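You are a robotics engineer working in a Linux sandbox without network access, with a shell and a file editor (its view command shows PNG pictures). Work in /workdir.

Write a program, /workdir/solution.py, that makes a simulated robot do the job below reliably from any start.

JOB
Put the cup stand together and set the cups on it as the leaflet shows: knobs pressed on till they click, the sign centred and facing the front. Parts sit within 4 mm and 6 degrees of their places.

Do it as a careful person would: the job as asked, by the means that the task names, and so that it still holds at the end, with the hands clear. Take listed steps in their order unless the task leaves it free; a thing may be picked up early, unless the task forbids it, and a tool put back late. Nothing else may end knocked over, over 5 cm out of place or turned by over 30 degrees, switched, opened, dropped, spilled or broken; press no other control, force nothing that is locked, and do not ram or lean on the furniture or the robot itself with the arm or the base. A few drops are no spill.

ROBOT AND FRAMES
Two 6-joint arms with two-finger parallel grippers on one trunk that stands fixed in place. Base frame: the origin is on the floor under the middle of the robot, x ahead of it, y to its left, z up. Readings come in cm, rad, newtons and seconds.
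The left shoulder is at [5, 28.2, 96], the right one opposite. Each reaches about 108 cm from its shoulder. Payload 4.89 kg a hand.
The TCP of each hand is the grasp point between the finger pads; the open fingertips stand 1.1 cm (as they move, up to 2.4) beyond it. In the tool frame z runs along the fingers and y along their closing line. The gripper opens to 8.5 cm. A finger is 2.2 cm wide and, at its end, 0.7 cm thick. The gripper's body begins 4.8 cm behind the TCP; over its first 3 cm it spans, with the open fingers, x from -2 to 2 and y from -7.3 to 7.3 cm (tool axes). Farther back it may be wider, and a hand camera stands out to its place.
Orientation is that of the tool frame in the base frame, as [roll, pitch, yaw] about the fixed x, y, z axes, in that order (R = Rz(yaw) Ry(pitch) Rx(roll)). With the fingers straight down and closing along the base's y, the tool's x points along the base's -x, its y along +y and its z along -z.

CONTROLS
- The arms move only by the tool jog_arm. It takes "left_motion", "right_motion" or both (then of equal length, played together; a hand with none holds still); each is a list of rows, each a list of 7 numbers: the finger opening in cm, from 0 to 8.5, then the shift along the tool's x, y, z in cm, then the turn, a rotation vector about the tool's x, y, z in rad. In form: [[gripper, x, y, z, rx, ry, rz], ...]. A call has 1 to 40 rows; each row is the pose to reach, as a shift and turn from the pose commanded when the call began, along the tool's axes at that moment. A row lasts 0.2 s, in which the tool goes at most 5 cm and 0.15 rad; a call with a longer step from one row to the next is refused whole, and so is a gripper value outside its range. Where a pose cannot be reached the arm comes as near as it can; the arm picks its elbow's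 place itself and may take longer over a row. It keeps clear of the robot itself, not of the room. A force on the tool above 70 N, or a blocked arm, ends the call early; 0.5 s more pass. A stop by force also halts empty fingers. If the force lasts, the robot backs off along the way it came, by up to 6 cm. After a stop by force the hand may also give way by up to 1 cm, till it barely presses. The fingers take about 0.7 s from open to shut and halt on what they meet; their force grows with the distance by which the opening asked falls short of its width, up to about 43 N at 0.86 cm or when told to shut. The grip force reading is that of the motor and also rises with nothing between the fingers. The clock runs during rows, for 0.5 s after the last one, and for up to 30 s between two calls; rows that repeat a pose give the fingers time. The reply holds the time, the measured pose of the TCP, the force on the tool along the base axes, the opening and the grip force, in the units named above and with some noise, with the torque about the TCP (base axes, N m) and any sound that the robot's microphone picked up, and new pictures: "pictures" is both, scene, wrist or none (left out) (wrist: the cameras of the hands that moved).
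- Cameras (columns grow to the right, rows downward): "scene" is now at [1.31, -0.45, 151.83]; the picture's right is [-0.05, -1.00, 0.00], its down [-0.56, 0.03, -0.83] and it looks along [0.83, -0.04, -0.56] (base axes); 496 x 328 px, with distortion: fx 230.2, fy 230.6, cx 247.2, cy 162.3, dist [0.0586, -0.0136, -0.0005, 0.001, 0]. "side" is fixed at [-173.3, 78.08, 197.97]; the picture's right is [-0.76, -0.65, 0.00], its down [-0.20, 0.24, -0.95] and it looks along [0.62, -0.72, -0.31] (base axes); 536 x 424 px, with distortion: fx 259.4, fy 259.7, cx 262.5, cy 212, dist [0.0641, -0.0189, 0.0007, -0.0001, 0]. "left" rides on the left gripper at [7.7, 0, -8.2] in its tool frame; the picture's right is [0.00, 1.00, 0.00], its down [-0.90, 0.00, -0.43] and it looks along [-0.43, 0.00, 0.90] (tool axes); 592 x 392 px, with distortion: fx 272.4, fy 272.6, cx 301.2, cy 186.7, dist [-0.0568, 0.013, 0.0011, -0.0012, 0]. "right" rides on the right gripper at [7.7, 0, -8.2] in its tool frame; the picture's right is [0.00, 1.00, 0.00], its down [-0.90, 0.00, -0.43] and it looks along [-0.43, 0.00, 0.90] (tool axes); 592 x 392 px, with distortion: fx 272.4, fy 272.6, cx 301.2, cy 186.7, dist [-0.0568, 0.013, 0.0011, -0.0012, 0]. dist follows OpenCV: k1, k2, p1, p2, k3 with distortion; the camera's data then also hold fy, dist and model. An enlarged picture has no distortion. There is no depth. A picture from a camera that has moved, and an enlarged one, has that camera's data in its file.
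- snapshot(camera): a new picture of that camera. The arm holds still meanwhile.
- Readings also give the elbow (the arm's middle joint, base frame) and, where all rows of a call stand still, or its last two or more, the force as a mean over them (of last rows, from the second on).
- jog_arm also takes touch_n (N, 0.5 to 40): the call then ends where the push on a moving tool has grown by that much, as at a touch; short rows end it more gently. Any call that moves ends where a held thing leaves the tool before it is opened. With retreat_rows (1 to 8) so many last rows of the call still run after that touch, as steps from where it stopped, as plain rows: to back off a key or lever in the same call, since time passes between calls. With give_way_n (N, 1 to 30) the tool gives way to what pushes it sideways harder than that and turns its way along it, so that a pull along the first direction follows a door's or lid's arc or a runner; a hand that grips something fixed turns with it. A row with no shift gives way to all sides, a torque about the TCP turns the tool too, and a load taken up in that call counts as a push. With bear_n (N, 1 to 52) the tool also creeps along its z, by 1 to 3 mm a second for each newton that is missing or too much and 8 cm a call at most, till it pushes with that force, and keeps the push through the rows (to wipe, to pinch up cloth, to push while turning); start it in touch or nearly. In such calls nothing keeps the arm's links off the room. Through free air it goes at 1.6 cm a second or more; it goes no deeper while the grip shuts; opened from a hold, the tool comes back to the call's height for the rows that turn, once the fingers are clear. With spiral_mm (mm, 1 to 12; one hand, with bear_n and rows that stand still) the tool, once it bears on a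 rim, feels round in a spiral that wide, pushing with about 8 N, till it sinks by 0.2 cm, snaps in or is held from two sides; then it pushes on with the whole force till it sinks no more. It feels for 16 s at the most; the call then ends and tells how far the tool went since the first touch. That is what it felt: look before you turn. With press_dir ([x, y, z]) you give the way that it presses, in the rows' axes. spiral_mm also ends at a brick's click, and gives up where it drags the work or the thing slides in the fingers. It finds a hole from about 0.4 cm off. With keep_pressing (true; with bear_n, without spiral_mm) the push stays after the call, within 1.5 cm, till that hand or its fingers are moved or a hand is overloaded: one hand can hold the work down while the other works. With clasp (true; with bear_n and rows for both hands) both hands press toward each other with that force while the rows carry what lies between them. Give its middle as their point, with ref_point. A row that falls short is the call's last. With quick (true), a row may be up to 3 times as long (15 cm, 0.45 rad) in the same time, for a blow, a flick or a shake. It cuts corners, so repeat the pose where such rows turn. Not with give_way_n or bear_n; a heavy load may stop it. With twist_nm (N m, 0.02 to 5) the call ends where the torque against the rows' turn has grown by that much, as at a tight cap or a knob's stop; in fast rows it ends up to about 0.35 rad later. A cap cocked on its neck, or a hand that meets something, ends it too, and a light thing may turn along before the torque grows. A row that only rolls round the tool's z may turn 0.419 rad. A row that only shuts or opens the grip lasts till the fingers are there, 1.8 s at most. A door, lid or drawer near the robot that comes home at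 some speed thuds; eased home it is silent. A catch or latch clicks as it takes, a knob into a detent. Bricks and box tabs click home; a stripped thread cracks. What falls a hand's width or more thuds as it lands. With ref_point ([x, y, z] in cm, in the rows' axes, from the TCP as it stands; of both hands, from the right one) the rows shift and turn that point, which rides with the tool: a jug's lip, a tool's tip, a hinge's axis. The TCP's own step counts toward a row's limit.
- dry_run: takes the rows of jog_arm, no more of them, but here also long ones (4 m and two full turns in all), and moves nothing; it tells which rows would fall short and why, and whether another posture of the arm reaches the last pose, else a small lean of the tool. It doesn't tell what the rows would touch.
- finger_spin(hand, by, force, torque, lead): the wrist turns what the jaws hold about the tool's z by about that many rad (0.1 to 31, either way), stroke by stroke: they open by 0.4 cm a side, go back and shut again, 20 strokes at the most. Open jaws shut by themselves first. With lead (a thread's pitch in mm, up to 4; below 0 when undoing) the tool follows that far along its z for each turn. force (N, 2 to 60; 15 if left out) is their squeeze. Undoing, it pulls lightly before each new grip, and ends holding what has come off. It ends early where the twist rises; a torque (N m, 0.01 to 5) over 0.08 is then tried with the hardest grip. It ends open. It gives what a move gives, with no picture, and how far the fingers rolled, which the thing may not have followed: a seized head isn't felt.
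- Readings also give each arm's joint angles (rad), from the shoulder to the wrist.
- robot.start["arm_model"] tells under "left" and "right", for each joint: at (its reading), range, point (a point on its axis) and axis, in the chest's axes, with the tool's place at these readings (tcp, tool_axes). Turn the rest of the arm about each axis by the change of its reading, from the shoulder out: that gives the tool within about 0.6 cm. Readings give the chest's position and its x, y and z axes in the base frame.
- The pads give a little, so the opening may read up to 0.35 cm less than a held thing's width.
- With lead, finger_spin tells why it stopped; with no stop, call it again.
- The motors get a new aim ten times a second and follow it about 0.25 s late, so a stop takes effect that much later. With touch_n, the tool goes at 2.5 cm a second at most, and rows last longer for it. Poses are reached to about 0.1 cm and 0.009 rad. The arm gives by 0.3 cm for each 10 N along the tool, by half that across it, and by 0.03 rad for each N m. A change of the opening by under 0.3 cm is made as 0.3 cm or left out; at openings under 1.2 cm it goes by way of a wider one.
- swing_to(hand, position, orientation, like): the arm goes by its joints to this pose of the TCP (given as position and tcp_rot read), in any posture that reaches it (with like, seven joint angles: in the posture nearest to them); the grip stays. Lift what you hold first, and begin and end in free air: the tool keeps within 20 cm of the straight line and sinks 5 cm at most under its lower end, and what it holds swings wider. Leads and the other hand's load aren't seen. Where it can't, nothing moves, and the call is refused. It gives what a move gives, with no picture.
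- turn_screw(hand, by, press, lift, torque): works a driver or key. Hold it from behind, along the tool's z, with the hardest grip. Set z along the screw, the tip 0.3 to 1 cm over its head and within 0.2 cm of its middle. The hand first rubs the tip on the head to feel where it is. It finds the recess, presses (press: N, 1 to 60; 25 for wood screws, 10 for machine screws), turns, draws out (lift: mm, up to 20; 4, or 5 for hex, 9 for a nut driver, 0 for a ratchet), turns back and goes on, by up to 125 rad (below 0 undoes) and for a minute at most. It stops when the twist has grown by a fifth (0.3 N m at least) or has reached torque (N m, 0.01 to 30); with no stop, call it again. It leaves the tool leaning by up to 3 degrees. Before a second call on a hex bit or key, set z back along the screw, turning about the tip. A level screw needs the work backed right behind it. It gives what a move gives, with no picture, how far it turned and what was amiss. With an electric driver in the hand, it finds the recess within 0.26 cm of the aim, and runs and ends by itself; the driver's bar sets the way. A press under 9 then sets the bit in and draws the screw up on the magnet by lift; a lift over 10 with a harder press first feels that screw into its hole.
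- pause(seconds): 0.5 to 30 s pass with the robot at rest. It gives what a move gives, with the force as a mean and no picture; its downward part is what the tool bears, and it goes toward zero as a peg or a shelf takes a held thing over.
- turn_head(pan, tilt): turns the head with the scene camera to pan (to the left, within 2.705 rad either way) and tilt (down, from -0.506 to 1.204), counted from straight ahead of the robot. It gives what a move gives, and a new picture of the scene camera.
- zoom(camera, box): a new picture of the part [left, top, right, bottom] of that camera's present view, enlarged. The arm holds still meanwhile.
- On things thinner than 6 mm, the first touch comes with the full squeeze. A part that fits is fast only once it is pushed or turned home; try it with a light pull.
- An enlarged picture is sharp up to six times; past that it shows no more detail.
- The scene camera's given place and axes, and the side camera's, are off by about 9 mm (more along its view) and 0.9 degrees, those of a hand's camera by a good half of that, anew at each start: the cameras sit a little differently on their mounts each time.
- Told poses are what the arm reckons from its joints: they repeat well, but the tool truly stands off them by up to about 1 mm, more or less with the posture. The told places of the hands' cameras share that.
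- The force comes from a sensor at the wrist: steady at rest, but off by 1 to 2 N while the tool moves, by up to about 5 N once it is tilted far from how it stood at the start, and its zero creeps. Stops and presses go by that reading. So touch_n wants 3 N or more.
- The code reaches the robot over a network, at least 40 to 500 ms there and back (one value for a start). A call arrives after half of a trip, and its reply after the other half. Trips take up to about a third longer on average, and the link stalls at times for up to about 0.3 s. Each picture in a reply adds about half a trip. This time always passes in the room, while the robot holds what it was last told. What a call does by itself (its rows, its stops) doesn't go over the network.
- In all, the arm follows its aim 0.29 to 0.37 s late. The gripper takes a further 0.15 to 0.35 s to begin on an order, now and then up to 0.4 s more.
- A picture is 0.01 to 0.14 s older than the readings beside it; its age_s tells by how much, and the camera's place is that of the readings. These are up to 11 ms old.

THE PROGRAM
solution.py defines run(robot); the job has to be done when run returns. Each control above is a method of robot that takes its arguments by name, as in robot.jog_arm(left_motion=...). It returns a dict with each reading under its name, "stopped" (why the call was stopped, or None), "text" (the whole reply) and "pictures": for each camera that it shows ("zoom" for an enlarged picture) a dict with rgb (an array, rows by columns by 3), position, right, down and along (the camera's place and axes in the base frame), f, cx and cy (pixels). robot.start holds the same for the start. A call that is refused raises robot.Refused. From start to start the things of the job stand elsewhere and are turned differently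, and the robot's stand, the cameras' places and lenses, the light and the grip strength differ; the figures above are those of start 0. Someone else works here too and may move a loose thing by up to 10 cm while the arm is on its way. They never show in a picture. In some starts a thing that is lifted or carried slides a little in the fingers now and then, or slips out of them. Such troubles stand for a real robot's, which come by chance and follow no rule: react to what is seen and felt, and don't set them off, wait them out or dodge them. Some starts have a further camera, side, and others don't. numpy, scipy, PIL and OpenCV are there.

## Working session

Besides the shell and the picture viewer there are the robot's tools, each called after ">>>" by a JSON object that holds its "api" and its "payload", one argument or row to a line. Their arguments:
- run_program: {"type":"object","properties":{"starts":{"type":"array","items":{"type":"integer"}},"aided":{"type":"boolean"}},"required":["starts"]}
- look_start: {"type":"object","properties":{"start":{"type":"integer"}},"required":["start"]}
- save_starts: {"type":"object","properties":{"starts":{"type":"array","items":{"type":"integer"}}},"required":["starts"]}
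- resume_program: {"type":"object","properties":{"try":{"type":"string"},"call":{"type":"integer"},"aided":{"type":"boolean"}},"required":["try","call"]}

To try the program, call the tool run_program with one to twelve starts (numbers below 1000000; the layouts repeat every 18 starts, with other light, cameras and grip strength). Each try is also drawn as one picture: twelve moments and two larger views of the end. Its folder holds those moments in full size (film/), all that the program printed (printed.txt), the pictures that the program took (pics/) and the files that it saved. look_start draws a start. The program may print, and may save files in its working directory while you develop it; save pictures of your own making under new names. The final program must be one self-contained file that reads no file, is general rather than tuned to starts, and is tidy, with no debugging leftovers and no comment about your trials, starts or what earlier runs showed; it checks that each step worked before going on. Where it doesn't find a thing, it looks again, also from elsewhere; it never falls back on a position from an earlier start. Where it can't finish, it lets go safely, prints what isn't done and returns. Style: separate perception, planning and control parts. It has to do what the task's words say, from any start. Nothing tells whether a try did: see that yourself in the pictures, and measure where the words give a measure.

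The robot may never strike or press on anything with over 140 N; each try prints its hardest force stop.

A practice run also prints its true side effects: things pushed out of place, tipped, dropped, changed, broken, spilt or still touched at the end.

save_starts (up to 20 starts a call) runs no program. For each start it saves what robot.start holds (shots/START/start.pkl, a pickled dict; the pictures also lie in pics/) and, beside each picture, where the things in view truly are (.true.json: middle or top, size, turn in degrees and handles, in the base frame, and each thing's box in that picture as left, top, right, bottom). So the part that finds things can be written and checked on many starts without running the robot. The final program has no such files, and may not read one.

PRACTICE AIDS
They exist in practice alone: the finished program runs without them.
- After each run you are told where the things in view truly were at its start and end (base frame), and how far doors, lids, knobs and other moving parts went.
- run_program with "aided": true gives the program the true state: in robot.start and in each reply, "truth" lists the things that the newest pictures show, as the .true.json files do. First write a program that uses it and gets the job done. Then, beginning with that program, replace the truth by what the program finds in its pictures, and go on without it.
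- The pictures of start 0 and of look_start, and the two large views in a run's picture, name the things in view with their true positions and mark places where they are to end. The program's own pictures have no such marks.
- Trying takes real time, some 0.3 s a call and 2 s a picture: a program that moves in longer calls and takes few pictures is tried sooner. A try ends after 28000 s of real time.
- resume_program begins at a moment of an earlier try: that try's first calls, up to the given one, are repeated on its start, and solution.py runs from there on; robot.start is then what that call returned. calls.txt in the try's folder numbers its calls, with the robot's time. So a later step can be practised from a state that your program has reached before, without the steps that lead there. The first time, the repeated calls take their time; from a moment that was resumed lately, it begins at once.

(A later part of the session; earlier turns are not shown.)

```bash
cd /workdir; cat dev/src/f1_grips.py
```

```text
# ---- Grips ----

TILTS = np.arange(-5, 6) * 0.15
FALLEN_TILTS = (0, 0.3, -0.3, 0.6, 0.8, 0.95, -0.6)
TIP_CLEARANCE = 0.25
PACKED_DEPTH = {SIDE: 1.0, POST: 2.0, SIGN: 1.2}
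HOVER = 1.3
PECK = 0.14


@dataclass(eq=False)
class Grip:
    """The tool's pose in a part's frame, the width between the pads there and its leeway, and how awkward it is."""
    pose: np.ndarray
    width: float
    opening: float
    cost: float
    leeway: float = 0.2


def pinches(shape):
    """Where an upright part is taken: the point, the tool's yaw, the width, how far the pads go past, a cost."""
    across, along = (math.pi / 2, -math.pi / 2), (0, math.pi)
    if shape is SIDE:
        points = [((0, 4, 8.5), 0), ((0, 4, 9.1), 0.2), ((0, -1.5, 5.2), 1.5)]
        return [(point, yaw, 1.6, 1.8, cost + 3 * (yaw < 0)) for point, cost in points for yaw in across]
    if shape is SHELF:
        return [((x, 0, 0), yaw, 5.6, 0.9, 0.3 * abs(x + 2 * math.cos(yaw)) + 0.05 * x * x)
                for x in (0, -2, 2, -4.5, 4.5, -8, 8, -11, 11) for yaw in along]
    if shape is POST:
        return [((0, 0, z), yaw, 1.6, 1.8, 0.3 * (z - 16) + (yaw in along)) for z in (16.5, 17.5) for yaw in across + along]
    if shape is SIGN:
        return [((x, 0, 3.6), yaw, 0.5, 1.8, 0.25 * abs(x)) for x in range(-6, 7, 2) for yaw in along]
    if shape is KNOB:
        return [((0, 0, 0), 0, 1.8, 0.9, 0)]
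    return [((0, 0, 2.9), 0, 5.0, 1.3, 0)]


def fallen_pinches(shape):
    """Where a part that has fallen over is taken: the point in its own frame, the width there and the tool's yaw."""
    return {
        SIDE: [((0, 6, 9.0), 6.0, 0), ((0, 6, 8.2), 6.0, 0)],
        SHELF: [((x, 0, 1.2), 5.6, 0) for x in (0, -4.5, 4.5, -8, 8, -11, 11)],
        KNOB: [((0, 0, 1.75), 1.8, 0), ((0, 0, 0.25), 1.8, 0), ((0, 0, 1.0), 2.0, QUARTER)],
        POST: [((0, 0, z), 1.6, 0) for z in (10, 7, 13, 4, 15.5, 1.5, 17.5)],
        SIGN: [((x, 0, 2.75), 5.5, 0) for x in (0, -3, 3, -6, 6, -9, 9)],
        CUP: [((0, 0, 2.9), 5.0, 0), ((0, 0, 1.7), 4.6, 0)],
    }[shape]


def lying(shape):
    """The ways of lying in which the part has grips of its own."""
    return [rest for rest in FALLEN[shape] if shape is SHELF or rest[2, 2] > -0.9]


@functools.cache
def grips(shape):
    """All ways to hold the part, the best first."""
    options = [(np.eye(4), *pinch, tilt) for pinch in pinches(shape) for tilt in TILTS]
    for rest, (point, width, yaw), back, tilt in itertools.product(lying(shape), fallen_pinches(shape), (0, math.pi), FALLEN_TILTS):
        options.append((rest, apply(rest, point), yaw + back, width, 1.1, 6 + 0.2 * norm(apply(rest, point)[:2]), tilt))
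    found = []
    for rest, (x, y, z), yaw, width, past, cost, tilt in options:
        clearance = min(TIP_CLEARANCE, 0.3 * apply(rest, shape.corners)[:, 2].max())
        z = max(z, clearance + past * math.cos(tilt) + 1.1 * abs(math.sin(tilt)))
        place = inverse(rest) @ hand_pose((x, y, z), yaw, tilt) @ shift(z=past - fingertip(width))
        if gripper(width + 0.8).moved(place).gap(shape.solid) > 0.25:
            found.append(Grip(place, width, width + 1.7, cost + 4 * abs(tilt - 0.02) + 6 * tilt ** 2))
    return sorted(found, key=lambda grip: grip.cost)


def rough_grips(knob):
    """Grips from all sides, and off its middle too, that serve only to get a knob out of a tight corner."""
    foot = np.append(knob.middle()[:2], knob.corners()[:, 2].min())
    for aside, yaw, tilt in itertools.product((0, -0.7, 0.7), np.arange(36) * math.pi / 18, np.arange(-7, 8) * 0.15):
        height = TIP_CLEARANCE + 1.1 * (math.cos(tilt) + abs(math.sin(tilt)))
        place = upright(*foot, yaw) @ hand_pose((aside, 0, height), 0, tilt) @ shift(z=1.1 - fingertip(1.8))
        askew = abs(math.sin(2 * (yaw - math.atan2(knob.pose[1, 2], knob.pose[0, 2])))) * knob.is_fallen()
        yield Grip(inverse(knob.pose) @ place, 1.8, 3.0 + 0.3 * askew, 3 * abs(aside) + 4 * tilt ** 2 + 2 * askew, 1.0)


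def rim_grips():
    """Grips for sliding the base: one finger in a groove, the other outside."""
    return [Grip(hand_pose((x, y, 1.5 + fingertip(2.7)), yaw), 2.7, 3.5, 0.1 * abs(y))
            for x in (-12.16, 12.16) for y in (-8, -4, 0) for yaw in (math.pi / 2, -math.pi / 2)]


def spins(shape):
    """The turns about the upright axis that leave the part looking the same."""
    return np.array([upright(0, 0, 0, 2 * math.pi * k / shape.symmetry) for k in range(shape.symmetry)])


def strain(arm, poses, rise):
    """How hard it is for the arm to take these poses and to rise from them; infinite where it cannot."""
    slack = np.minimum(arm.slack(poses), arm.slack(shift(z=rise) @ poses))
    tilt = np.arccos(np.clip(-poses[..., 2, 2], -1, 1))
    cost = 0.6 * np.maximum(5 - slack, 0) + 0.4 * np.abs(arm.roll(poses)) + 20 * np.maximum(tilt - 0.8, 0)
    return np.where((slack < SLACK) | (tilt > 1.3), np.inf, cost)


def tightness(arm, place, body, obstacles, rise):
    """How tight it is for the hand at this pose and on its way up; infinite where it would touch."""
    if arm.clearance(place, body, obstacles) < 0.12:
        return math.inf
    gap = min(arm.clearance(shift(z=z) @ place, body, obstacles) for z in (1.0, rise))
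    return math.inf if gap < 0.3 else 5 * max(1.1 - gap, 0)


def blindness(place, grip, obstacles, rise):
    """The cost of the hand's camera not seeing the foot of a part that it holds so high over that place."""
    foot, eye = place[:3, 3] + rise * UP, (place @ grip.pose @ CAMERA)[:3, 3] + rise * UP
    return 3.0 * obstacles.hides(eye, (foot + unit((eye - foot) * (1, 1, 0)))[None])[0]


def best_spin(arm, place, shape, grip, obstacles, rise, budget=math.inf):
    """The easiest of the part's like poses at this place for the grip, and its cost."""
    poses = place @ spins(shape)
    strains = strain(arm, poses @ grip.pose, rise)
    body = gripper(grip.opening) + fingers(grip.width)
    best = None, math.inf
    for k in np.argsort(strains):
        if strains[k] >= min(budget, best[1]):
            break
        cost = strains[k] + tightness(arm, poses[k] @ grip.pose, body, obstacles, rise)
        cost += blindness(poses[k], grip, obstacles, rise)
        best = (poses[k], cost) if cost < best[1] else best
    return best


def pecks(home):
    """Spots round a pose of the tool at which to feel for a hollow.  A held part is least certain along the pads."""
    closing = unit(home[:3, 1] * (1, 1, 0))
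    steps = sorted((x * x + 2 * y * y, x, y) for x in range(-3, 4) for y in range(-2, 3))
    return [tuple(PECK * (x * np.cross(closing, UP) + y * closing)[:2]) for rank, x, y in steps if rank < 12]


# ---- Transfers ----


@dataclass(eq=False)
class Transfer:
    """A way to take a part and to set it down or to pass it onward, with the part's poses at both ends."""
    hand: object
    thing: Thing
    grip: Grip
    start: np.ndarray
    goal: np.ndarray
    cost: float
    onward: "Transfer" = None


def socket_depth(thing):
    """How deep the part may stand in whatever it is taken from."""
    return PACKED_DEPTH.get(thing.shape, 1.4)


def lift_out(thing):
    return socket_depth(thing) + 1.6


def taking_cost(scene, hands, thing, place):
    """How hard it would be to take the thing from that place."""
    obstacles, best = scene.obstacles(thing), math.inf
    for grip, hand in itertools.product(grips(thing.shape), hands):
        cost = best_spin(hand.arm, place, thing.shape, grip, obstacles, lift_out(thing), best - grip.cost)[1]
        best = min(best, grip.cost + cost)
    return best


def plan_transfer(scene, hands, things, goal, depth, barred=()):
    """The easiest way, of those not barred, to bring one of the things to the goal, where it goes in so deep; or None."""
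    best = None
    for thing in things:
        obstacles = scene.obstacles(thing)
        for grip, hand in itertools.product(grips(thing.shape), hands):
            if (hand, thing, grip) in barred:
                continue
            budget = (best.cost if best else math.inf) - grip.cost
            end, setting = best_spin(hand.arm, goal, thing.shape, grip, obstacles, depth + HOVER, budget)
            if setting < budget:
                start, taking = best_spin(hand.arm, thing.pose, thing.shape, grip, obstacles, lift_out(thing),
                                          budget - setting)
                if taking + setting < budget:
                    best = Transfer(hand, thing, grip, start, end, grip.cost + taking + setting)
    return best


def carrying_cost(scene, transfer, depth):
    """How much would be at stake on the way, should the part slip; infinite if there is no free way."""
    thing, grip, hold = transfer.thing, transfer.grip, inverse(transfer.grip.pose)
    start, goal = shift(z=lift_out(thing)) @ transfer.start @ grip.pose, shift(z=depth + HOVER) @ transfer.goal @ grip.pose
    body = gripper(grip.width) + thing.shape.solid.moved(hold)
    route = transfer.hand.arm.route(start, goal, body, scene.obstacles(thing), 2, scene.hazard)
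    return math.inf if route is None else 0.8 * scene.hazard((np.array(route) @ hold)[:, :3, 3]).sum()


def plan_carrying(scene, hands, things, seat):
    """The easiest transfer of one of the things to the seat for which there is also a free way; or None."""
    barred = []
    while len(barred) < 10:
        transfer = plan_transfer(scene, hands, things, scene.place_of(seat), seat.depth, barred)
        if not transfer or carrying_cost(scene, transfer, seat.depth) < math.inf:
            return transfer
        barred.append((transfer.hand, transfer.thing, transfer.grip))


def meeting_place(scene, giving, onward):
    """A pose in the air at which both hands can hold the part, each coming aslant from its own side; or None."""
    a, b = giving.grip.pose, onward.grip.pose
    across, down = unit(a[:3, 2] - b[:3, 2]), unit(a[:3, 2] + b[:3, 2])
    frame = pose((a[:3, 3] + b[:3, 3]) / 2, np.array([np.cross(across, down), across, down]).T)
    facing = hand_pose((0, 0, 0), math.pi * (giving.hand.arm.outward > 0)) @ inverse(frame)
    places = np.array([pose((x, y, scene.height + z), turn((0, -lean, 0))) @ facing for x, y, z, lean
                       in itertools.product((72, 78), range(-20, 21, 10), range(14, 42, 4), (0, 0.3, 0.6))])
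    costs = 0.2 * places[:, 2, 3] + sum(strain(way.hand.arm, places @ way.grip.pose, 3.0) for way in (giving, onward))
    obstacles = scene.obstacles(giving.thing)
    for k in np.argsort(costs)[:np.isfinite(costs).sum()]:
        giver, taker = (way.hand.arm.solid(places[k] @ way.grip.pose, gripper(way.grip.opening)) for way in (giving, onward))
        if giver.gap(taker) > 2 and (giver + taker + giving.thing.shape.solid.moved(places[k])).gap(obstacles) > 4:
            return places[k]


def plan_handover(scene, hands, thing, seat):
    """A transfer in which one hand passes the thing to the other, which can bring it to the seat; or None."""
    def ways(hand, place, rise):
        found = [(grip, *best_spin(hand.arm, place, thing.shape, grip, obstacles, rise)) for grip in grips(thing.shape)]
        return [Transfer(hand, thing, grip, place, place, grip.cost + cost) for grip, place, cost in found if cost < math.inf]

    obstacles, pairs = scene.obstacles(thing), []
    for giver, taker in itertools.permutations(hands):
        pairs += itertools.product(ways(giver, thing.pose, lift_out(thing)), ways(taker, scene.place_of(seat), seat.depth + HOVER))
    for giving, onward in sorted(pairs, key=lambda pair: pair[0].cost + pair[1].cost):
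        a, b = giving.grip, onward.grip
        if -0.25 < a.pose[:3, 2] @ b.pose[:3, 2] < 0.6 and gripper(a.opening).moved(a.pose).gap(gripper(b.opening).moved(b.pose)) > 2:
            place = meeting_place(scene, giving, onward)
            if place is not None:
                return Transfer(giving.hand, thing, a, giving.start, place, giving.cost + onward.cost, onward)


def plan_seat(scene, hands, seat, things):
    """The transfer that fills the seat and leaves the best parts for the other seats of its kind; or None."""
    def plan(then, thing, seat):
        transfer = plan_carrying(then, hands, [thing], seat)
        return transfer or (plan_handover(then, hands, thing, seat) if thing.is_fallen() else None)

    if seat.shape.symmetry > 2:
        return plan_carrying(scene, hands, [thing for thing in things if not thing.is_fallen()], seat)
    seats = [other for other in scene.empty_seats() if other.shape is seat.shape][:len(things)]
    scenes = [scene] + [scene.foreseen(scene.base.pose, other) for other in seats[1:]]
    options = [[plan(then, thing, other) for thing in things] for other, then in zip(seats, scenes)]
    orders = [order for order in itertools.permutations(range(len(things))) if options[0][order[0]]]
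    if orders:
        order = min(orders, key=lambda order: sum(row[k].cost if row[k] else 30 for row, k in zip(options, order)))
        return options[0][order[0]]


def free_spots(scene, thing, near, keep_out=Solid.of(), margin=2.8):
    """Spots on the table with room for the thing and, if possible, for a margin; the handiest near a point first."""
    area = scene.open_area(thing) & scene.bare & ~covered(keep_out)
    crowd = ~scene.bare | covered(keep_out + Solid.union(other.solid() for other in scene.others(thing)))
    room = cv2.distanceTransform((~crowd | (scene.inset(GRID) < 1)).astype(np.uint8), cv2.DIST_L2, 3) * CELL
    radius = min(np.linalg.norm(thing.shape.corners[:, :2], axis=1).max(), 4.5)
    cost = (0.3 * np.linalg.norm(GRID - near, axis=2) + 5 * np.maximum(radius + margin - room, 0)
            + np.maximum(GRID[..., 0] - 82, 0) + 2 * np.maximum(radius + margin + 2.2 - scene.inset(GRID), 0))
    cost[~area | (room < radius + 1.5) | (scene.inset(GRID) < radius + 2.0)] = np.inf
    while np.isfinite(cost.min()):
        spot = GRID[np.unravel_index(cost.argmin(), cost.shape)]
        yield np.append(spot, scene.height)
        cost[np.linalg.norm(GRID - spot, axis=2) < 3] = np.inf


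def resting_poses(scene, thing, spot):
    """The poses in which the thing has room at the spot: upright where it stands so by itself, else lying."""
    rests = [resting(thing.shape)] * (thing.shape not in (POST, SIGN))
    if not rests or thing.is_fallen():
        rests += lying(thing.shape)
    others = Solid.union(other.solid() for other in scene.others(thing) if other.corners()[:, 2].max() > spot[2] + 0.3)
    for rest in rests:
        for yaw in yaws_of(Thing(thing.shape, rest), math.pi / 6):
            there = Thing(thing.shape, upright(*spot, yaw) @ rest, thing.colour)
            if (there.solid().gap(others) > 1.0 and scene.inset(there.corners()).min() > 1.0
                    and scene.bare[covered(there.solid())].all()):
                yield there


def plan_parking(scene, hands, thing, keep_out, later):
    """A transfer that sets the thing down outside of the solid, where it is handy in the later scene; or None."""
    best, best_cost = None, math.inf
    for rank, spot in enumerate(itertools.islice(free_spots(scene, thing, thing.pose[:2, 3], keep_out), 40)):
        for there in resting_poses(scene, thing, spot):
            cost = 0.3 * rank + 10 * lean_of(there.pose)
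            cost += taking_cost(later, hands, thing, there.pose) if cost < best_cost else math.inf
            transfer = cost < best_cost and plan_transfer(scene, hands, [thing], there.pose, 0)
            if transfer and cost + transfer.cost < best_cost:
                cost += transfer.cost + carrying_cost(scene, transfer, 0)
                best, best_cost = (transfer, cost) if cost < best_cost else (best, best_cost)
    return best


def plan_stopover(scene, hands, thing, seat):
    """A transfer of the thing to a spot from which it can go to the seat, or at least be stood up; or None."""
    if taking_cost(scene, hands, thing, thing.pose) == math.inf:
        return None
    near = (thing.pose[:2, 3] + scene.place_of(seat)[:2, 3]) / 2 - (12, 0)
    spots = itertools.islice(free_spots(scene, thing, near, margin=2.8 + 2 * thing.is_fallen()), 30)
    best, best_cost = None, math.inf
    for rank, spot in enumerate(itertools.chain([apply(scene.base.pose, (0, 0, 2))] * (thing.shape is SIDE), spots)):
        if best and rank > 5:
            break
        for there in resting_poses(scene, thing, spot):
            transfer = plan_transfer(scene, hands, [thing], there.pose, 0)
            if transfer and rank + transfer.cost < best_cost:
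                there.pose = transfer.goal
                then = scene.with_only(*scene.others(thing), there)
                if thing.shape.symmetry > 2 and there.is_fallen():
                    onward, detour = plan_transfer(then, hands, [there], upright(*spot), 0), 15
                else:
                    onward, detour = plan_seat(then, hands, seat, [there]), 0
                if onward and rank + transfer.cost + onward.cost + detour < best_cost:
                    best, best_cost = transfer, rank + transfer.cost + onward.cost + detour
    return best


def plan_snatch(scene, hands, thing):
    """A transfer that merely takes the thing from where it is, to be laid down elsewhere; or None."""
    obstacles, best = scene.obstacles(thing), None
    for grip, hand in itertools.product(rough_grips(thing) if thing.shape is KNOB else grips(thing.shape), hands):
        place = thing.pose @ grip.pose
        cost = grip.cost + strain(hand.arm, place, lift_out(thing))
        if cost < (best.cost if best else math.inf):
            cost += tightness(hand.arm, place, gripper(grip.opening), obstacles, lift_out(thing))
            if cost < (best.cost if best else math.inf):
                best = Transfer(hand, thing, grip, thing.pose, thing.pose, cost)
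    return best


def plan_laying(scene, hand):
    """A pose from which the hand can lower its load, as it is, onto a roomy spot; the present one if there is none."""
    thing, obstacles = hand.load, scene.obstacles(hand.load)
    foot = np.append(thing.middle()[:2], thing.corners()[:, 2].min())
    for spot in itertools.islice(free_spots(scene, thing, foot[:2], margin=6.0), 30):
        place = shift(*spot + 3 * UP - foot) @ hand.pose
        if np.isfinite(strain(hand.arm, place, -3.0)) and hand.arm.clearance(place, hand.body(), obstacles) > 2:
            return place
    return hand.pose


# ---- Where to build ----


def building_strain(scene, hands, places):
    """For each place of the base, how hard the parts that cannot be held aslant are to put on."""
    total = np.zeros(len(places))
    for shape in (SIDE, SHELF, POST, SIGN):
        seats = [seat for seat in scene.seats if seat.shape is shape and not seat.part]
        costs = np.full((len(seats), len(seats), len(places)), 60.0)
        for row, thing in zip(costs, scene.loose(seats[0]) if seats else []):
            obstacles = scene.obstacles(*scene.loose(seats[0]))
            for grip, hand in itertools.product(grips(shape), hands):
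                taking = best_spin(hand.arm, thing.pose, shape, grip, obstacles, lift_out(thing))[1]
                for k, seat in enumerate(seats if taking < math.inf else []):
                    poses = places[:, None] @ (seat.pose @ spins(shape) @ grip.pose)
                    row[k] = np.minimum(row[k], grip.cost + taking + strain(hand.arm, poses, seat.depth + HOVER).min(1))
        total += np.min([costs[range(len(seats)), order].sum(0) for order in itertools.permutations(range(len(seats)))], 0)
    return total


def swept(base, goal):
    """The room that the base passes through as it slides straight to the goal."""
    return Solid.union(BASE.solid.moved(place) for place in slide(base.pose, goal, 3.0))


def slide(start, goal, step):
    """Upright poses from one to the other, both included."""
    spin = wrap(yaw_of(goal) - yaw_of(start))
    count = max(1, math.ceil((apart(start, goal) + 20 * abs(spin)) / step))
    return [upright(*start[:3, 3] + share * (goal[:3, 3] - start[:3, 3]), yaw_of(start) + share * spin)
            for share in np.linspace(0, 1, count + 1)]


def in_the_way(scene, goal):
    """The knobs that the base would push on its way or crowd at the goal."""
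    path, end = swept(scene.base, goal), BASE.solid.moved(goal)
    return [thing for thing in scene.others(*scene.stand())
            if thing.shape is KNOB and (thing.solid().gap(path) < 0.8 or thing.solid().gap(end) < 1.2)]


def plan_site(scene, hands):
    """The place for the base at which the stand is easiest to build, counting the trouble of sliding it there."""
    here = scene.base.pose
    offsets = np.array(list(itertools.product(np.arange(-22, 1, 1.0), np.arange(-12, 13, 1.5), (-0.24, -0.12, 0, 0.12, 0.24))))
    places = np.array([upright(here[0, 3] + x, here[1, 3] + y, here[2, 3], yaw_of(here) + yaw) for x, y, yaw in offsets])
    ways = np.hypot(offsets[:, 0], offsets[:, 1]) + 15 * np.abs(offsets[:, 2])
    costs = building_strain(scene, hands, places) + 0.15 * ways + 2 * (ways > 0)
    fixed = Solid.union(thing.solid() for thing in scene.others(*scene.stand())
                        if thing.shape is not KNOB or taking_cost(scene, hands, thing, thing.pose) == math.inf)
    racks, shelves = (Solid.union(thing.solid() for thing in scene.things if thing.shape is shape) for shape in (RACK, SHELF))
    if scene.leaflet:
        fixed += LEAFLET_FOOT.solid.moved(scene.leaflet.pose)
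    least = min(1.0, scene.base.solid().gap(fixed) - 0.1)
    best, best_cost = here, math.inf
    for k in np.argsort(costs):
        if costs[k] >= best_cost:
            break
        if scene.inset(apply(places[k], BASE.corners)).min() > 1.5 and swept(scene.base, places[k]).gap(fixed) >= least:
            body = BASE.solid.moved(places[k])
            cost = (costs[k] + 2 * len(in_the_way(scene, places[k])) + 4 * max(3.0 - body.gap(racks), 0)
                    + 8 * max(3.0 - body.gap(shelves), 0) + 3 * max(2.5 - body.gap(fixed), 0))
            if cost < best_cost:
                best, best_cost = places[k], cost
    return best


def plan_slide(scene, hands, goal):
    """The easiest way to slide the base to the goal; or None."""
    obstacles, best = scene.obstacles(scene.base), None
    places = np.array(slide(scene.base.pose, goal, 3.0))
    for grip, hand in itertools.product(rim_grips(), hands):
        cost = grip.cost + strain(hand.arm, places @ grip.pose, 4.0).max()
        cost += max(tightness(hand.arm, place @ grip.pose, gripper(grip.opening), obstacles, 4.0) for place in places)
        if cost < (best.cost if best else math.inf):
            best = Transfer(hand, scene.base, grip, scene.base.pose, goal, cost)
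    return best
```

```bash
cd /workdir; cat dev/src/h_job.py
```

```text
# =============================================================================
# THE JOB
# =============================================================================

TRIES = 8
LOOK_HEIGHT = 4.5
LOW = 17.0


class Job:
    def __init__(self, robot):
        self.hands = [Hand(robot, side) for side in ("left", "right")]
        self.scene, self.missed = Scene(0.0), None

    def do(self):
        """Fills the first empty seat, again and again.  After a setback it frees the hands and looks anew."""
        tries, trouble = collections.Counter(), None
        while True:
            seat = next(iter(self.scene.empty_seats()), None)
            tries[seat] += 1
            if tries[seat] > TRIES:
                raise trouble or Setback("the work does not get on")
            try:
                if not self.scene.things:
                    self.survey()
                elif trouble or not seat:
                    self.free_hands()
                    self.look_again()
                seat, trouble = next(iter(self.scene.empty_seats()), None), None
                if not seat:
                    return
                self.fill(seat)
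            except Setback as setback:
                trouble = setback

    def finish(self):
        """Leaves both hands empty and clear, as far as that can be done."""
        self.free_hands()
        for hand in self.hands:
            with contextlib.suppress(Setback):
                self.rest(hand)

    # ---- Getting about ----

    def other(self, hand):
        return self.hands[hand is self.hands[0]]

    def nearest(self, thing):
        return min(self.hands, key=lambda hand: norm(hand.arm.shoulder - thing.middle()))

    def go(self, hand, goal):
        """Takes a free way to the goal, and feels its way on the last stretch down among the things."""
        body, other = hand.body(), self.other(hand)
        obstacles = self.scene.obstacles(hand.load) + other.arm.solid(other.pose, other.body())
        route = hand.arm.route(hand.pose, goal, body, obstacles, *((2, self.scene.hazard) if hand.load else (4,)))
        if route is None:
            raise Setback("there is no free way")
        route, descent = [hand.pose] + route, []
        while (len(route) > 1 and route[-1][2, 3] < route[-2][2, 3] - 0.3
               and body.moved(route[-1]).corners()[:, 2].min() < self.scene.height + LOW):
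            descent.insert(0, route.pop())
        if route[1:] and not hand.follow(route[1:]) or descent and not hand.follow(descent, touch_n=2.5 * TOUCH):
            raise Setback(hand.stopped)
        if norm(hand.pose[:3, 3] - goal[:3, 3]) > 1:
            raise Setback("the arm fell short")

    def rest(self, hand):
        if apart(hand.pose, rest_pose(hand.arm)) > 1:
            self.go(hand, rest_pose(hand.arm))

    def travel(self, hand, goal):
        self.rest(self.other(hand))
        self.go(hand, goal)

    def free_hands(self):
        for hand, step in itertools.product(self.hands, (self.put_back, self.lay_down)):
            with contextlib.suppress(Setback):
                step(hand)

    # ---- Looking ----

    def look_at(self, hand, point, yaw, distance, tilt, points=None):
        floor = max(thing.corners()[:, 2].max() for thing in self.scene.things) + 2
        self.travel(hand, view_pose(hand.arm, point, yaw, distance, tilt, floor))
        return hand.picture(points)

    def survey(self):
        """Finds the table and all that is on it, and calibrates the hands' cameras on the base."""
        pictures, albums = [], []
        for hand in self.hands:
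            hand.mount = np.eye(4)
            hand.rise(SAFE_HEIGHT - 2 - hand.pose[2, 3], 4.0)
            for place in survey_poses(hand.arm):
                hand.move(place, 4.0)
                pictures.append(hand.picture())
            hand.move(rest_pose(hand.arm), 4.0)
        scene = self.scene = Scene(table_height(pictures))
        for hand in self.hands:
            albums.append([picture for picture in pictures if picture.hand is hand])
            hand.table_tint = table_tint(albums[-1], scene.height)
        survey = Survey(pictures, scene.height)
        scene.table = survey.table_outline()
        for scene.base in base_sightings(survey, scene):
            if calibrate(scene.base, [album + self.look_round_base(album[0].hand) for album in albums]):
                break
        else:
            raise Setback("the base was not found")
        scene.height, scene.centre, scene.things = scene.base.pose[2, 3], scene.base.pose[:2, 3].copy(), [scene.base]
        survey = Survey(pictures, scene.height)
        scene.table = survey.table_outline()
        scene.leaflet = find_leaflet(survey, scene)
        find_kit(survey, scene)
        scene.bare = survey.bare_table() | covered(Solid.union(thing.solid().grown(2.5) for thing in scene.things))
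        self.search(pictures)

    def look_round_base(self, hand):
        base, pictures = self.scene.base, []
        for view in BASE_VIEWS:
            hand.move(view_pose(hand.arm, base.pose[:3, 3], *view, self.scene.height + 24), 4.0)
            pictures.append(hand.picture(base.corners()))
        hand.move(rest_pose(hand.arm), 4.0)
        return pictures

    def look_again(self):
        pictures = []
        for hand in self.hands:
            for place in survey_poses(hand.arm):
                self.travel(hand, place)
                pictures.append(hand.picture())
        refresh(self.scene, pictures)
        self.search(pictures)

    def search(self, pictures):
        """Looks, from more and more places, for the parts that are missing, and takes a look at the sign's face and ends."""
        scene = self.scene
        for hand in (None, *self.hands):
            if hand and any(missing(scene, seat) for seat in scene.seats):
                views = search_views(hand.arm, np.append(scene.centre, scene.height))
                pictures = pictures + [self.look_at(hand, *view) for view in views]
            for seat in scene.seats:
                if missing(scene, seat) and seat is next(s for s in scene.seats if s.name == seat.name):
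                    self.find_strays(Survey(pictures, scene.height), seat)
        for sign in scene.others(*scene.stand()):
            if sign.shape is SIGN:
                picture = self.look_at(self.nearest(sign), sign.middle(), 0, 34, 0.5, sign.solid().grown(1.5).corners())
                face_print(sign, picture)
                track(scene, [sign], [picture], ON_TABLE, 0.5, guesses=nudges(sign))

    def find_strays(self, survey, seat):
        """Takes a close look at each place where the pictures may show a missing part for the seat."""
        scene = self.scene
        for shape in PACKED:
            find_packed(survey, scene, shape)
        for thing in stray_sightings(survey, scene, seat)[:missing(scene, seat) + 2] if missing(scene, seat) else []:
            around = thing.solid().grown(3.0).corners()
            pictures = [self.look_at(self.nearest(thing), thing.middle(), *view, around) for view in CHECK_VIEWS]
            if identify(scene, thing, pictures):
                scene.things.append(thing)
            if not missing(scene, seat):
                break

    # ---- Handling a part ----

    def take(self, transfer):
        hand, thing, grip = transfer.hand, transfer.thing, transfer.grip
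        hand.grip = grip.opening
        self.travel(hand, hand.arm.drawn_in(shift(z=LOOK_HEIGHT) @ transfer.start @ grip.pose))
        if not find_again(self.scene, thing, hand.picture(thing.corners())):
            if thing.shape not in PACKED_DEPTH or thing is self.missed:
                self.scene.forget(thing)
            self.missed = thing
            raise Setback(f"the {thing.name} is not where it was")
        thing.pose = transfer.start = like_pose(thing.shape, thing.pose, transfer.start)
        self.grasp(transfer, shift(z=3.0) @ thing.pose @ grip.pose)

    def grasp(self, transfer, approach):
        hand, thing, grip = transfer.hand, transfer.thing, transfer.grip
        hand.transfer = transfer
        hand.move(approach, 1.0)
        if not hand.move(thing.pose @ grip.pose, 0.5, touch_n=TOUCH):
            raise Setback(f"the fingers met something beside the {thing.name}")
        hand.set_fingers(0)
        if not hand.holds():
            raise Setback(f"the fingers missed the {thing.name}")
        hand.load, hand.hold = thing, inverse(grip.pose)

    def lift(self, hand):
        if not hand.rise(lift_out(hand.load), 0.5) or not hand.holds():
            raise Setback(f"the {hand.load.name} did not come up")

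    def check_hold(self, hand, pictures):
        """Measures how the part lies in the fingers.  False if the pictures do not tell."""
        if not hand.holds():
            raise Setback(f"the {hand.load.name} has left the fingers")
        found = track_load(self.scene, hand.load, pictures, hand.pads())
        hand.hold = inverse(hand.pose) @ hand.load.pose
        return found

    def let_go(self, hand, way=UP):
        opening, hand.load, hand.transfer = hand.transfer.grip.opening, None, None
        hand.set_fingers(opening)
        hand.move(hand.arm.drawn_in(shift(*LOOK_HEIGHT * way) @ hand.pose, 0.5), 1.0)

    def hand_over(self, transfer):
        """Passes the load to the other hand."""
        giver, thing, taker, grip = transfer.hand, transfer.thing, transfer.onward.hand, transfer.onward.grip
        self.travel(giver, transfer.goal @ transfer.grip.pose)
        taker.grip = grip.opening
        self.go(taker, thing.pose @ grip.pose @ shift(z=-7.0))
        self.check_hold(giver, [hand.picture(thing.corners()) for hand in self.hands])
        try:
            self.grasp(transfer.onward, thing.pose @ grip.pose @ shift(z=-5.0))
        finally:
            leaver = giver if taker.load else taker
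            self.let_go(leaver, -leaver.pose[:3, 2])

    def lower(self, hand, home, depth):
        """Lowers the load, with care at the rim of a hollow so deep, until it rests.  Tells how far above home."""
        def proud():
            return hand.pose[2, 3] - home[2, 3]

        free = hand.sink(proud() - depth - 0.3) and hand.creep(proud() - max(depth - 0.5, 0)) and hand.sink(proud() + HOVER)
        if free or not hand.holds():
            raise Setback(f"the {hand.load.name} found nothing to rest on")
        return proud()

    def feel_in(self, hand, home, depth):
        """Feels about for the hollow until the load rests at home, or well below where it rested on the rim."""
        spots, heights = pecks(home), {}
        while spots:
            spot = spots.pop(0)
            hand.settle(shift(*spot, hand.pose[2, 3] - home[2, 3]) @ home)
            heights[spot] = self.lower(hand, home, depth)
            rim = max(heights.values())
            inside = [tried for tried, height in heights.items()
                      if height < np.clip(rim - depth / 2, 0.1 + depth / 4, 0.8 * depth) or abs(rim - depth - height) < 0.12]
            if spot in inside:
                return True
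            hand.rise(0.3 + depth * (abs(heights[spot] - depth) > 0.2), 0.4)
            spots = inside + spots
        return False

    def push_in(self, hand, home, depth):
        """Lowers the load until it rests, feels round in a spiral if that is on a rim, and presses it down.

        The sign may end higher than home, as it may have slid in the fingers unseen.
        """
        def proud():
            return hand.pose[2, 3] - home[2, 3]

        if hand.sink(proud() + HOVER) or not hand.holds():
            raise Setback(f"the {hand.load.name} found nothing to rest on")
        if proud() > depth - 0.25:
            hand.press(10, spiral_mm=3)
        if proud() > 0.3:
            hand.press(12, 1.0)
        return proud() < (0.85 if hand.load.shape is SIGN else 0.45) * depth

    def set_in(self, hand, home, depth):
        return (self.feel_in if hand.load.shape in (SIDE, POST, CUP) else self.push_in)(hand, home, depth)

    def put_down(self, hand, place, depth=0.0):
        """Sets the load down at the place, which may lie so deep in a hollow."""
        thing = hand.load
        self.travel(hand, shift(z=depth + HOVER) @ place @ inverse(hand.hold))
        self.check_hold(hand, [hand.picture(thing.corners())])
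        home = place @ inverse(hand.hold)
        hand.settle(shift(z=depth + HOVER) @ home)
        if thing.shape in PACKED_DEPTH and depth:
            down = self.set_in(hand, home, depth)
        else:
            down = not hand.sink(depth + HOVER + 0.5) and hand.pose[2, 3] < home[2, 3] + 1.0
        if not down:
            raise Setback(f"the {thing.name} cannot be set down")
        self.let_go(hand)
        thing.pose = place

    def put_back(self, hand):
        """Opens a hand that has lost its part; a part that it still holds well goes back to where it came from."""
        if hand.load:
            hand.set_fingers(0)
            if hand.holds():
                hand.rise(3.0)
                self.put_down(hand, hand.transfer.start, socket_depth(hand.load))
            if not hand.load or hand.opening > 0.3:
                return
            self.scene.forget(hand.load)
        if hand.transfer:
            self.let_go(hand)

    def lay_down(self, hand):
        """Lowers what the hand holds, on a free spot if it can, and eases the fingers open.  How it lies is yet to be seen."""
        if hand.load:
            with contextlib.suppress(Setback):
                self.travel(hand, plan_laying(self.scene, hand))
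            self.scene.forget(hand.load)
            drop = hand.load.corners()[:, 2].min() - self.scene.height + 1.0
            hand.move(shift(z=-drop) @ hand.pose, 0.3, touch_n=TOUCH)
            hand.set_fingers(max(hand.opening, hand.transfer.grip.width) + 0.3)
            self.let_go(hand)

    def set_aside(self, transfer):
        hand, thing = transfer.hand, transfer.thing
        self.take(transfer)
        self.lift(hand)
        self.put_down(hand, transfer.goal)
        if not find_again(self.scene, thing, hand.picture(thing.corners())):
            self.scene.forget(thing)
            raise Setback(f"the {thing.name} is not where it was put")

    def snatch(self, things):
        """Gets one of these parts out of its awkward place, if it can.  Either way they are to be looked for anew."""
        transfer = next(filter(None, (plan_snatch(self.scene, self.hands, thing) for thing in things)), None)
        if transfer:
            self.take(transfer)
            self.lift(transfer.hand)
            self.lay_down(transfer.hand)
        for thing in things:
            self.scene.forget(thing)
        raise Setback(f"a {things[0].name} lies where it cannot be taken well")

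    # ---- The base ----

    def place_base(self):
        scene = self.scene
        site = plan_site(scene, self.hands)
        later = scene.foreseen(site, scene.steps[2][-1])
        for knob in sorted(scene.loose(scene.steps[2][-1]), key=lambda thing: thing.pose[0, 3]):
            if knob in in_the_way(scene, site) or taking_cost(later, self.hands, knob, knob.pose) > 6:
                transfer = plan_parking(scene, self.hands, knob, swept(scene.base, site), later)
                if transfer:
                    self.set_aside(transfer)
                elif knob in in_the_way(scene, site):
                    self.snatch([knob])
        if misfit(scene.base, site) < (0.5, 0.03):
            return
        transfer = plan_slide(scene, self.hands, site)
        if not transfer:
            raise Setback("the base cannot be slid")
        hand = transfer.hand
        self.take(transfer)
        hand.follow([place @ inverse(hand.hold) for place in slide(scene.base.pose, site, 0.6)[1:]])
        self.let_go(hand)
        scene.base.pose = site
        pictures = [self.look_at(hand, site[:3, 3], *view) for view in BASE_VIEWS[:2]]
        if not relocate(scene, [scene.base], Survey(pictures, scene.height)):
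            raise Setback("the base is not where it was slid")

    # ---- Filling a seat ----

    def fill(self, seat):
        """Fills the seat, or takes one step toward that.  What lies loose on the stand is dealt with first."""
        scene = self.scene
        if missing(scene, seat):
            raise Setback(f"a {seat.name} was not found")
        riders = scene.riders()
        if not riders and scene.stand() == [scene.base]:
            self.place_base()
        things = [thing for thing in scene.loose(seat) if thing in riders or not riders]
        transfer = things and plan_seat(scene, self.hands, seat, things)
        if transfer:
            return self.bring(transfer, seat)
        detours = [plan_stopover(scene, self.hands, thing, seat) for thing in things]
        detours += [plan_parking(scene, self.hands, thing, Solid.of(), scene) for thing in riders if not things]
        if any(detours):
            return self.set_aside(min(filter(None, detours), key=lambda transfer: transfer.cost))
        self.snatch(things or riders)

    def bring(self, transfer, seat):
        self.take(transfer)
        self.lift(transfer.hand)
        if transfer.onward:
            self.hand_over(transfer)
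            transfer = transfer.onward
        hand, thing = transfer.hand, transfer.thing
        above = shift(z=seat.depth + HOVER) @ transfer.goal
        self.travel(hand, above @ inverse(hand.hold))
        for _ in range(3):
            if not self.line_up(hand, seat):
                self.look_from_higher(hand, seat)
            if self.insert(hand, seat):
                break
        else:
            raise Setback(f"the {seat.name} does not go in")
        self.let_go(hand)
        thing.pose = like_pose(seat.shape, self.scene.place_of(seat), thing.pose)
        if seat.shape is KNOB and not hand.sounds:
            self.scene.forget(thing)
            raise Setback("a knob did not click")
        if seat.shape is not KNOB and not self.sits_well(hand, seat, thing):
            raise Setback(f"the {seat.name} is not seen to sit well")
        seat.part = thing

    def aim(self, hand, seat, height=0.0):
        """The tool's pose at which the held part would be so high over its seat."""
        place = self.scene.place_of(seat) @ shift(z=height)
        return like_pose(seat.shape, place, hand.load.pose) @ inverse(hand.hold)

    def measure(self, hand, seat, spread=SETTLED, slack=0.4):
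        """Sees in one picture how the part lies in the fingers and where the stand is.  False if it does not tell."""
        scene, place = self.scene, self.scene.place_of(seat)
        around = np.vstack([hand.load.corners(), Solid.of(((-4, 4), (-4, 4), (-2, 0))).moved(place).corners()])
        pictures = [hand.picture(around)]
        return self.check_hold(hand, pictures) and track(scene, scene.stand(), pictures, spread, slack, place)

    def line_up(self, hand, seat):
        """Brings the held part to just above its seat.  False if the pictures are of no help in that."""
        for _ in range(3):
            if not self.measure(hand, seat):
                return False
            goal = self.aim(hand, seat, seat.depth + HOVER)
            off, angle = misfit(hand.load, goal @ hand.hold)
            hand.settle(goal)
            if off < 0.3 and angle < 0.04:
                break
        return True

    def look_from_higher(self, hand, seat):
        self.go(hand, hand.arm.drawn_in(self.aim(hand, seat, seat.depth + HOVER + 6)))
        if not self.measure(hand, seat, ON_TABLE, 0.8):
            raise Setback(f"the {seat.name} and its seat cannot be made out")
        self.go(hand, self.aim(hand, seat, seat.depth + HOVER))

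    def insert(self, hand, seat):
        """Lowers the part into its seat and presses it home.  False, with the part lifted again, if it does not go in."""
        home, hand.sounds = self.aim(hand, seat), ""
        done = self.set_in(hand, home, seat.depth)
        proud = hand.pose[2, 3] - home[2, 3]
        if not done:
            hand.rise(seat.depth + HOVER - proud, 0.4)
        elif seat.shape is KNOB:
            for force in (20, 35, 52):
                if not hand.sounds:
                    hand.press(force, 1.4)
        elif seat.shape is not CUP and proud > 0.15:
            hand.press(12, 1.0)
        return done

    def sits_well(self, hand, seat, thing):
        """Looks at the part, from one place after another, until it is seen to sit well."""
        scene, pictures = self.scene, []
        points = np.vstack([thing.corners(), Solid.of(((-7, 7), (-7, 7), (0, 0))).moved(thing.pose).corners()])
        for view in CHECK_VIEWS:
            pictures.append(self.look_at(hand, points.mean(0), *view, points))
            if seat.shape in (POST, SIGN) and len(pictures) < 2 or not track(scene, scene.stand(), pictures, ON_TABLE, 1.0):
                continue
            place = thing.pose = like_pose(seat.shape, scene.place_of(seat), thing.pose)
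            guesses = {CUP: tilts(thing, 0.14), SIGN: nudges(thing)}.get(seat.shape, [])
            if track(scene, [thing], pictures, IN_SEAT, 0.5, guesses=guesses) and is_seated(seat, place, thing):
                thing.pose = thing.pose if seat.shape in (POST, SIGN) else place
                return True
        if not identify(scene, thing, pictures):
            scene.forget(thing)
        return False


def run(robot):
    job = Job(robot)
    try:
        job.do()
    except Setback as setback:
        print(f"Stopped, because {setback}.")
    job.finish()
    undone = collections.Counter(seat.name for seat in job.scene.empty_seats())
    if undone:
        print("Not in place:", ", ".join(f"{count} x {name}" for name, count in undone.items()))
```

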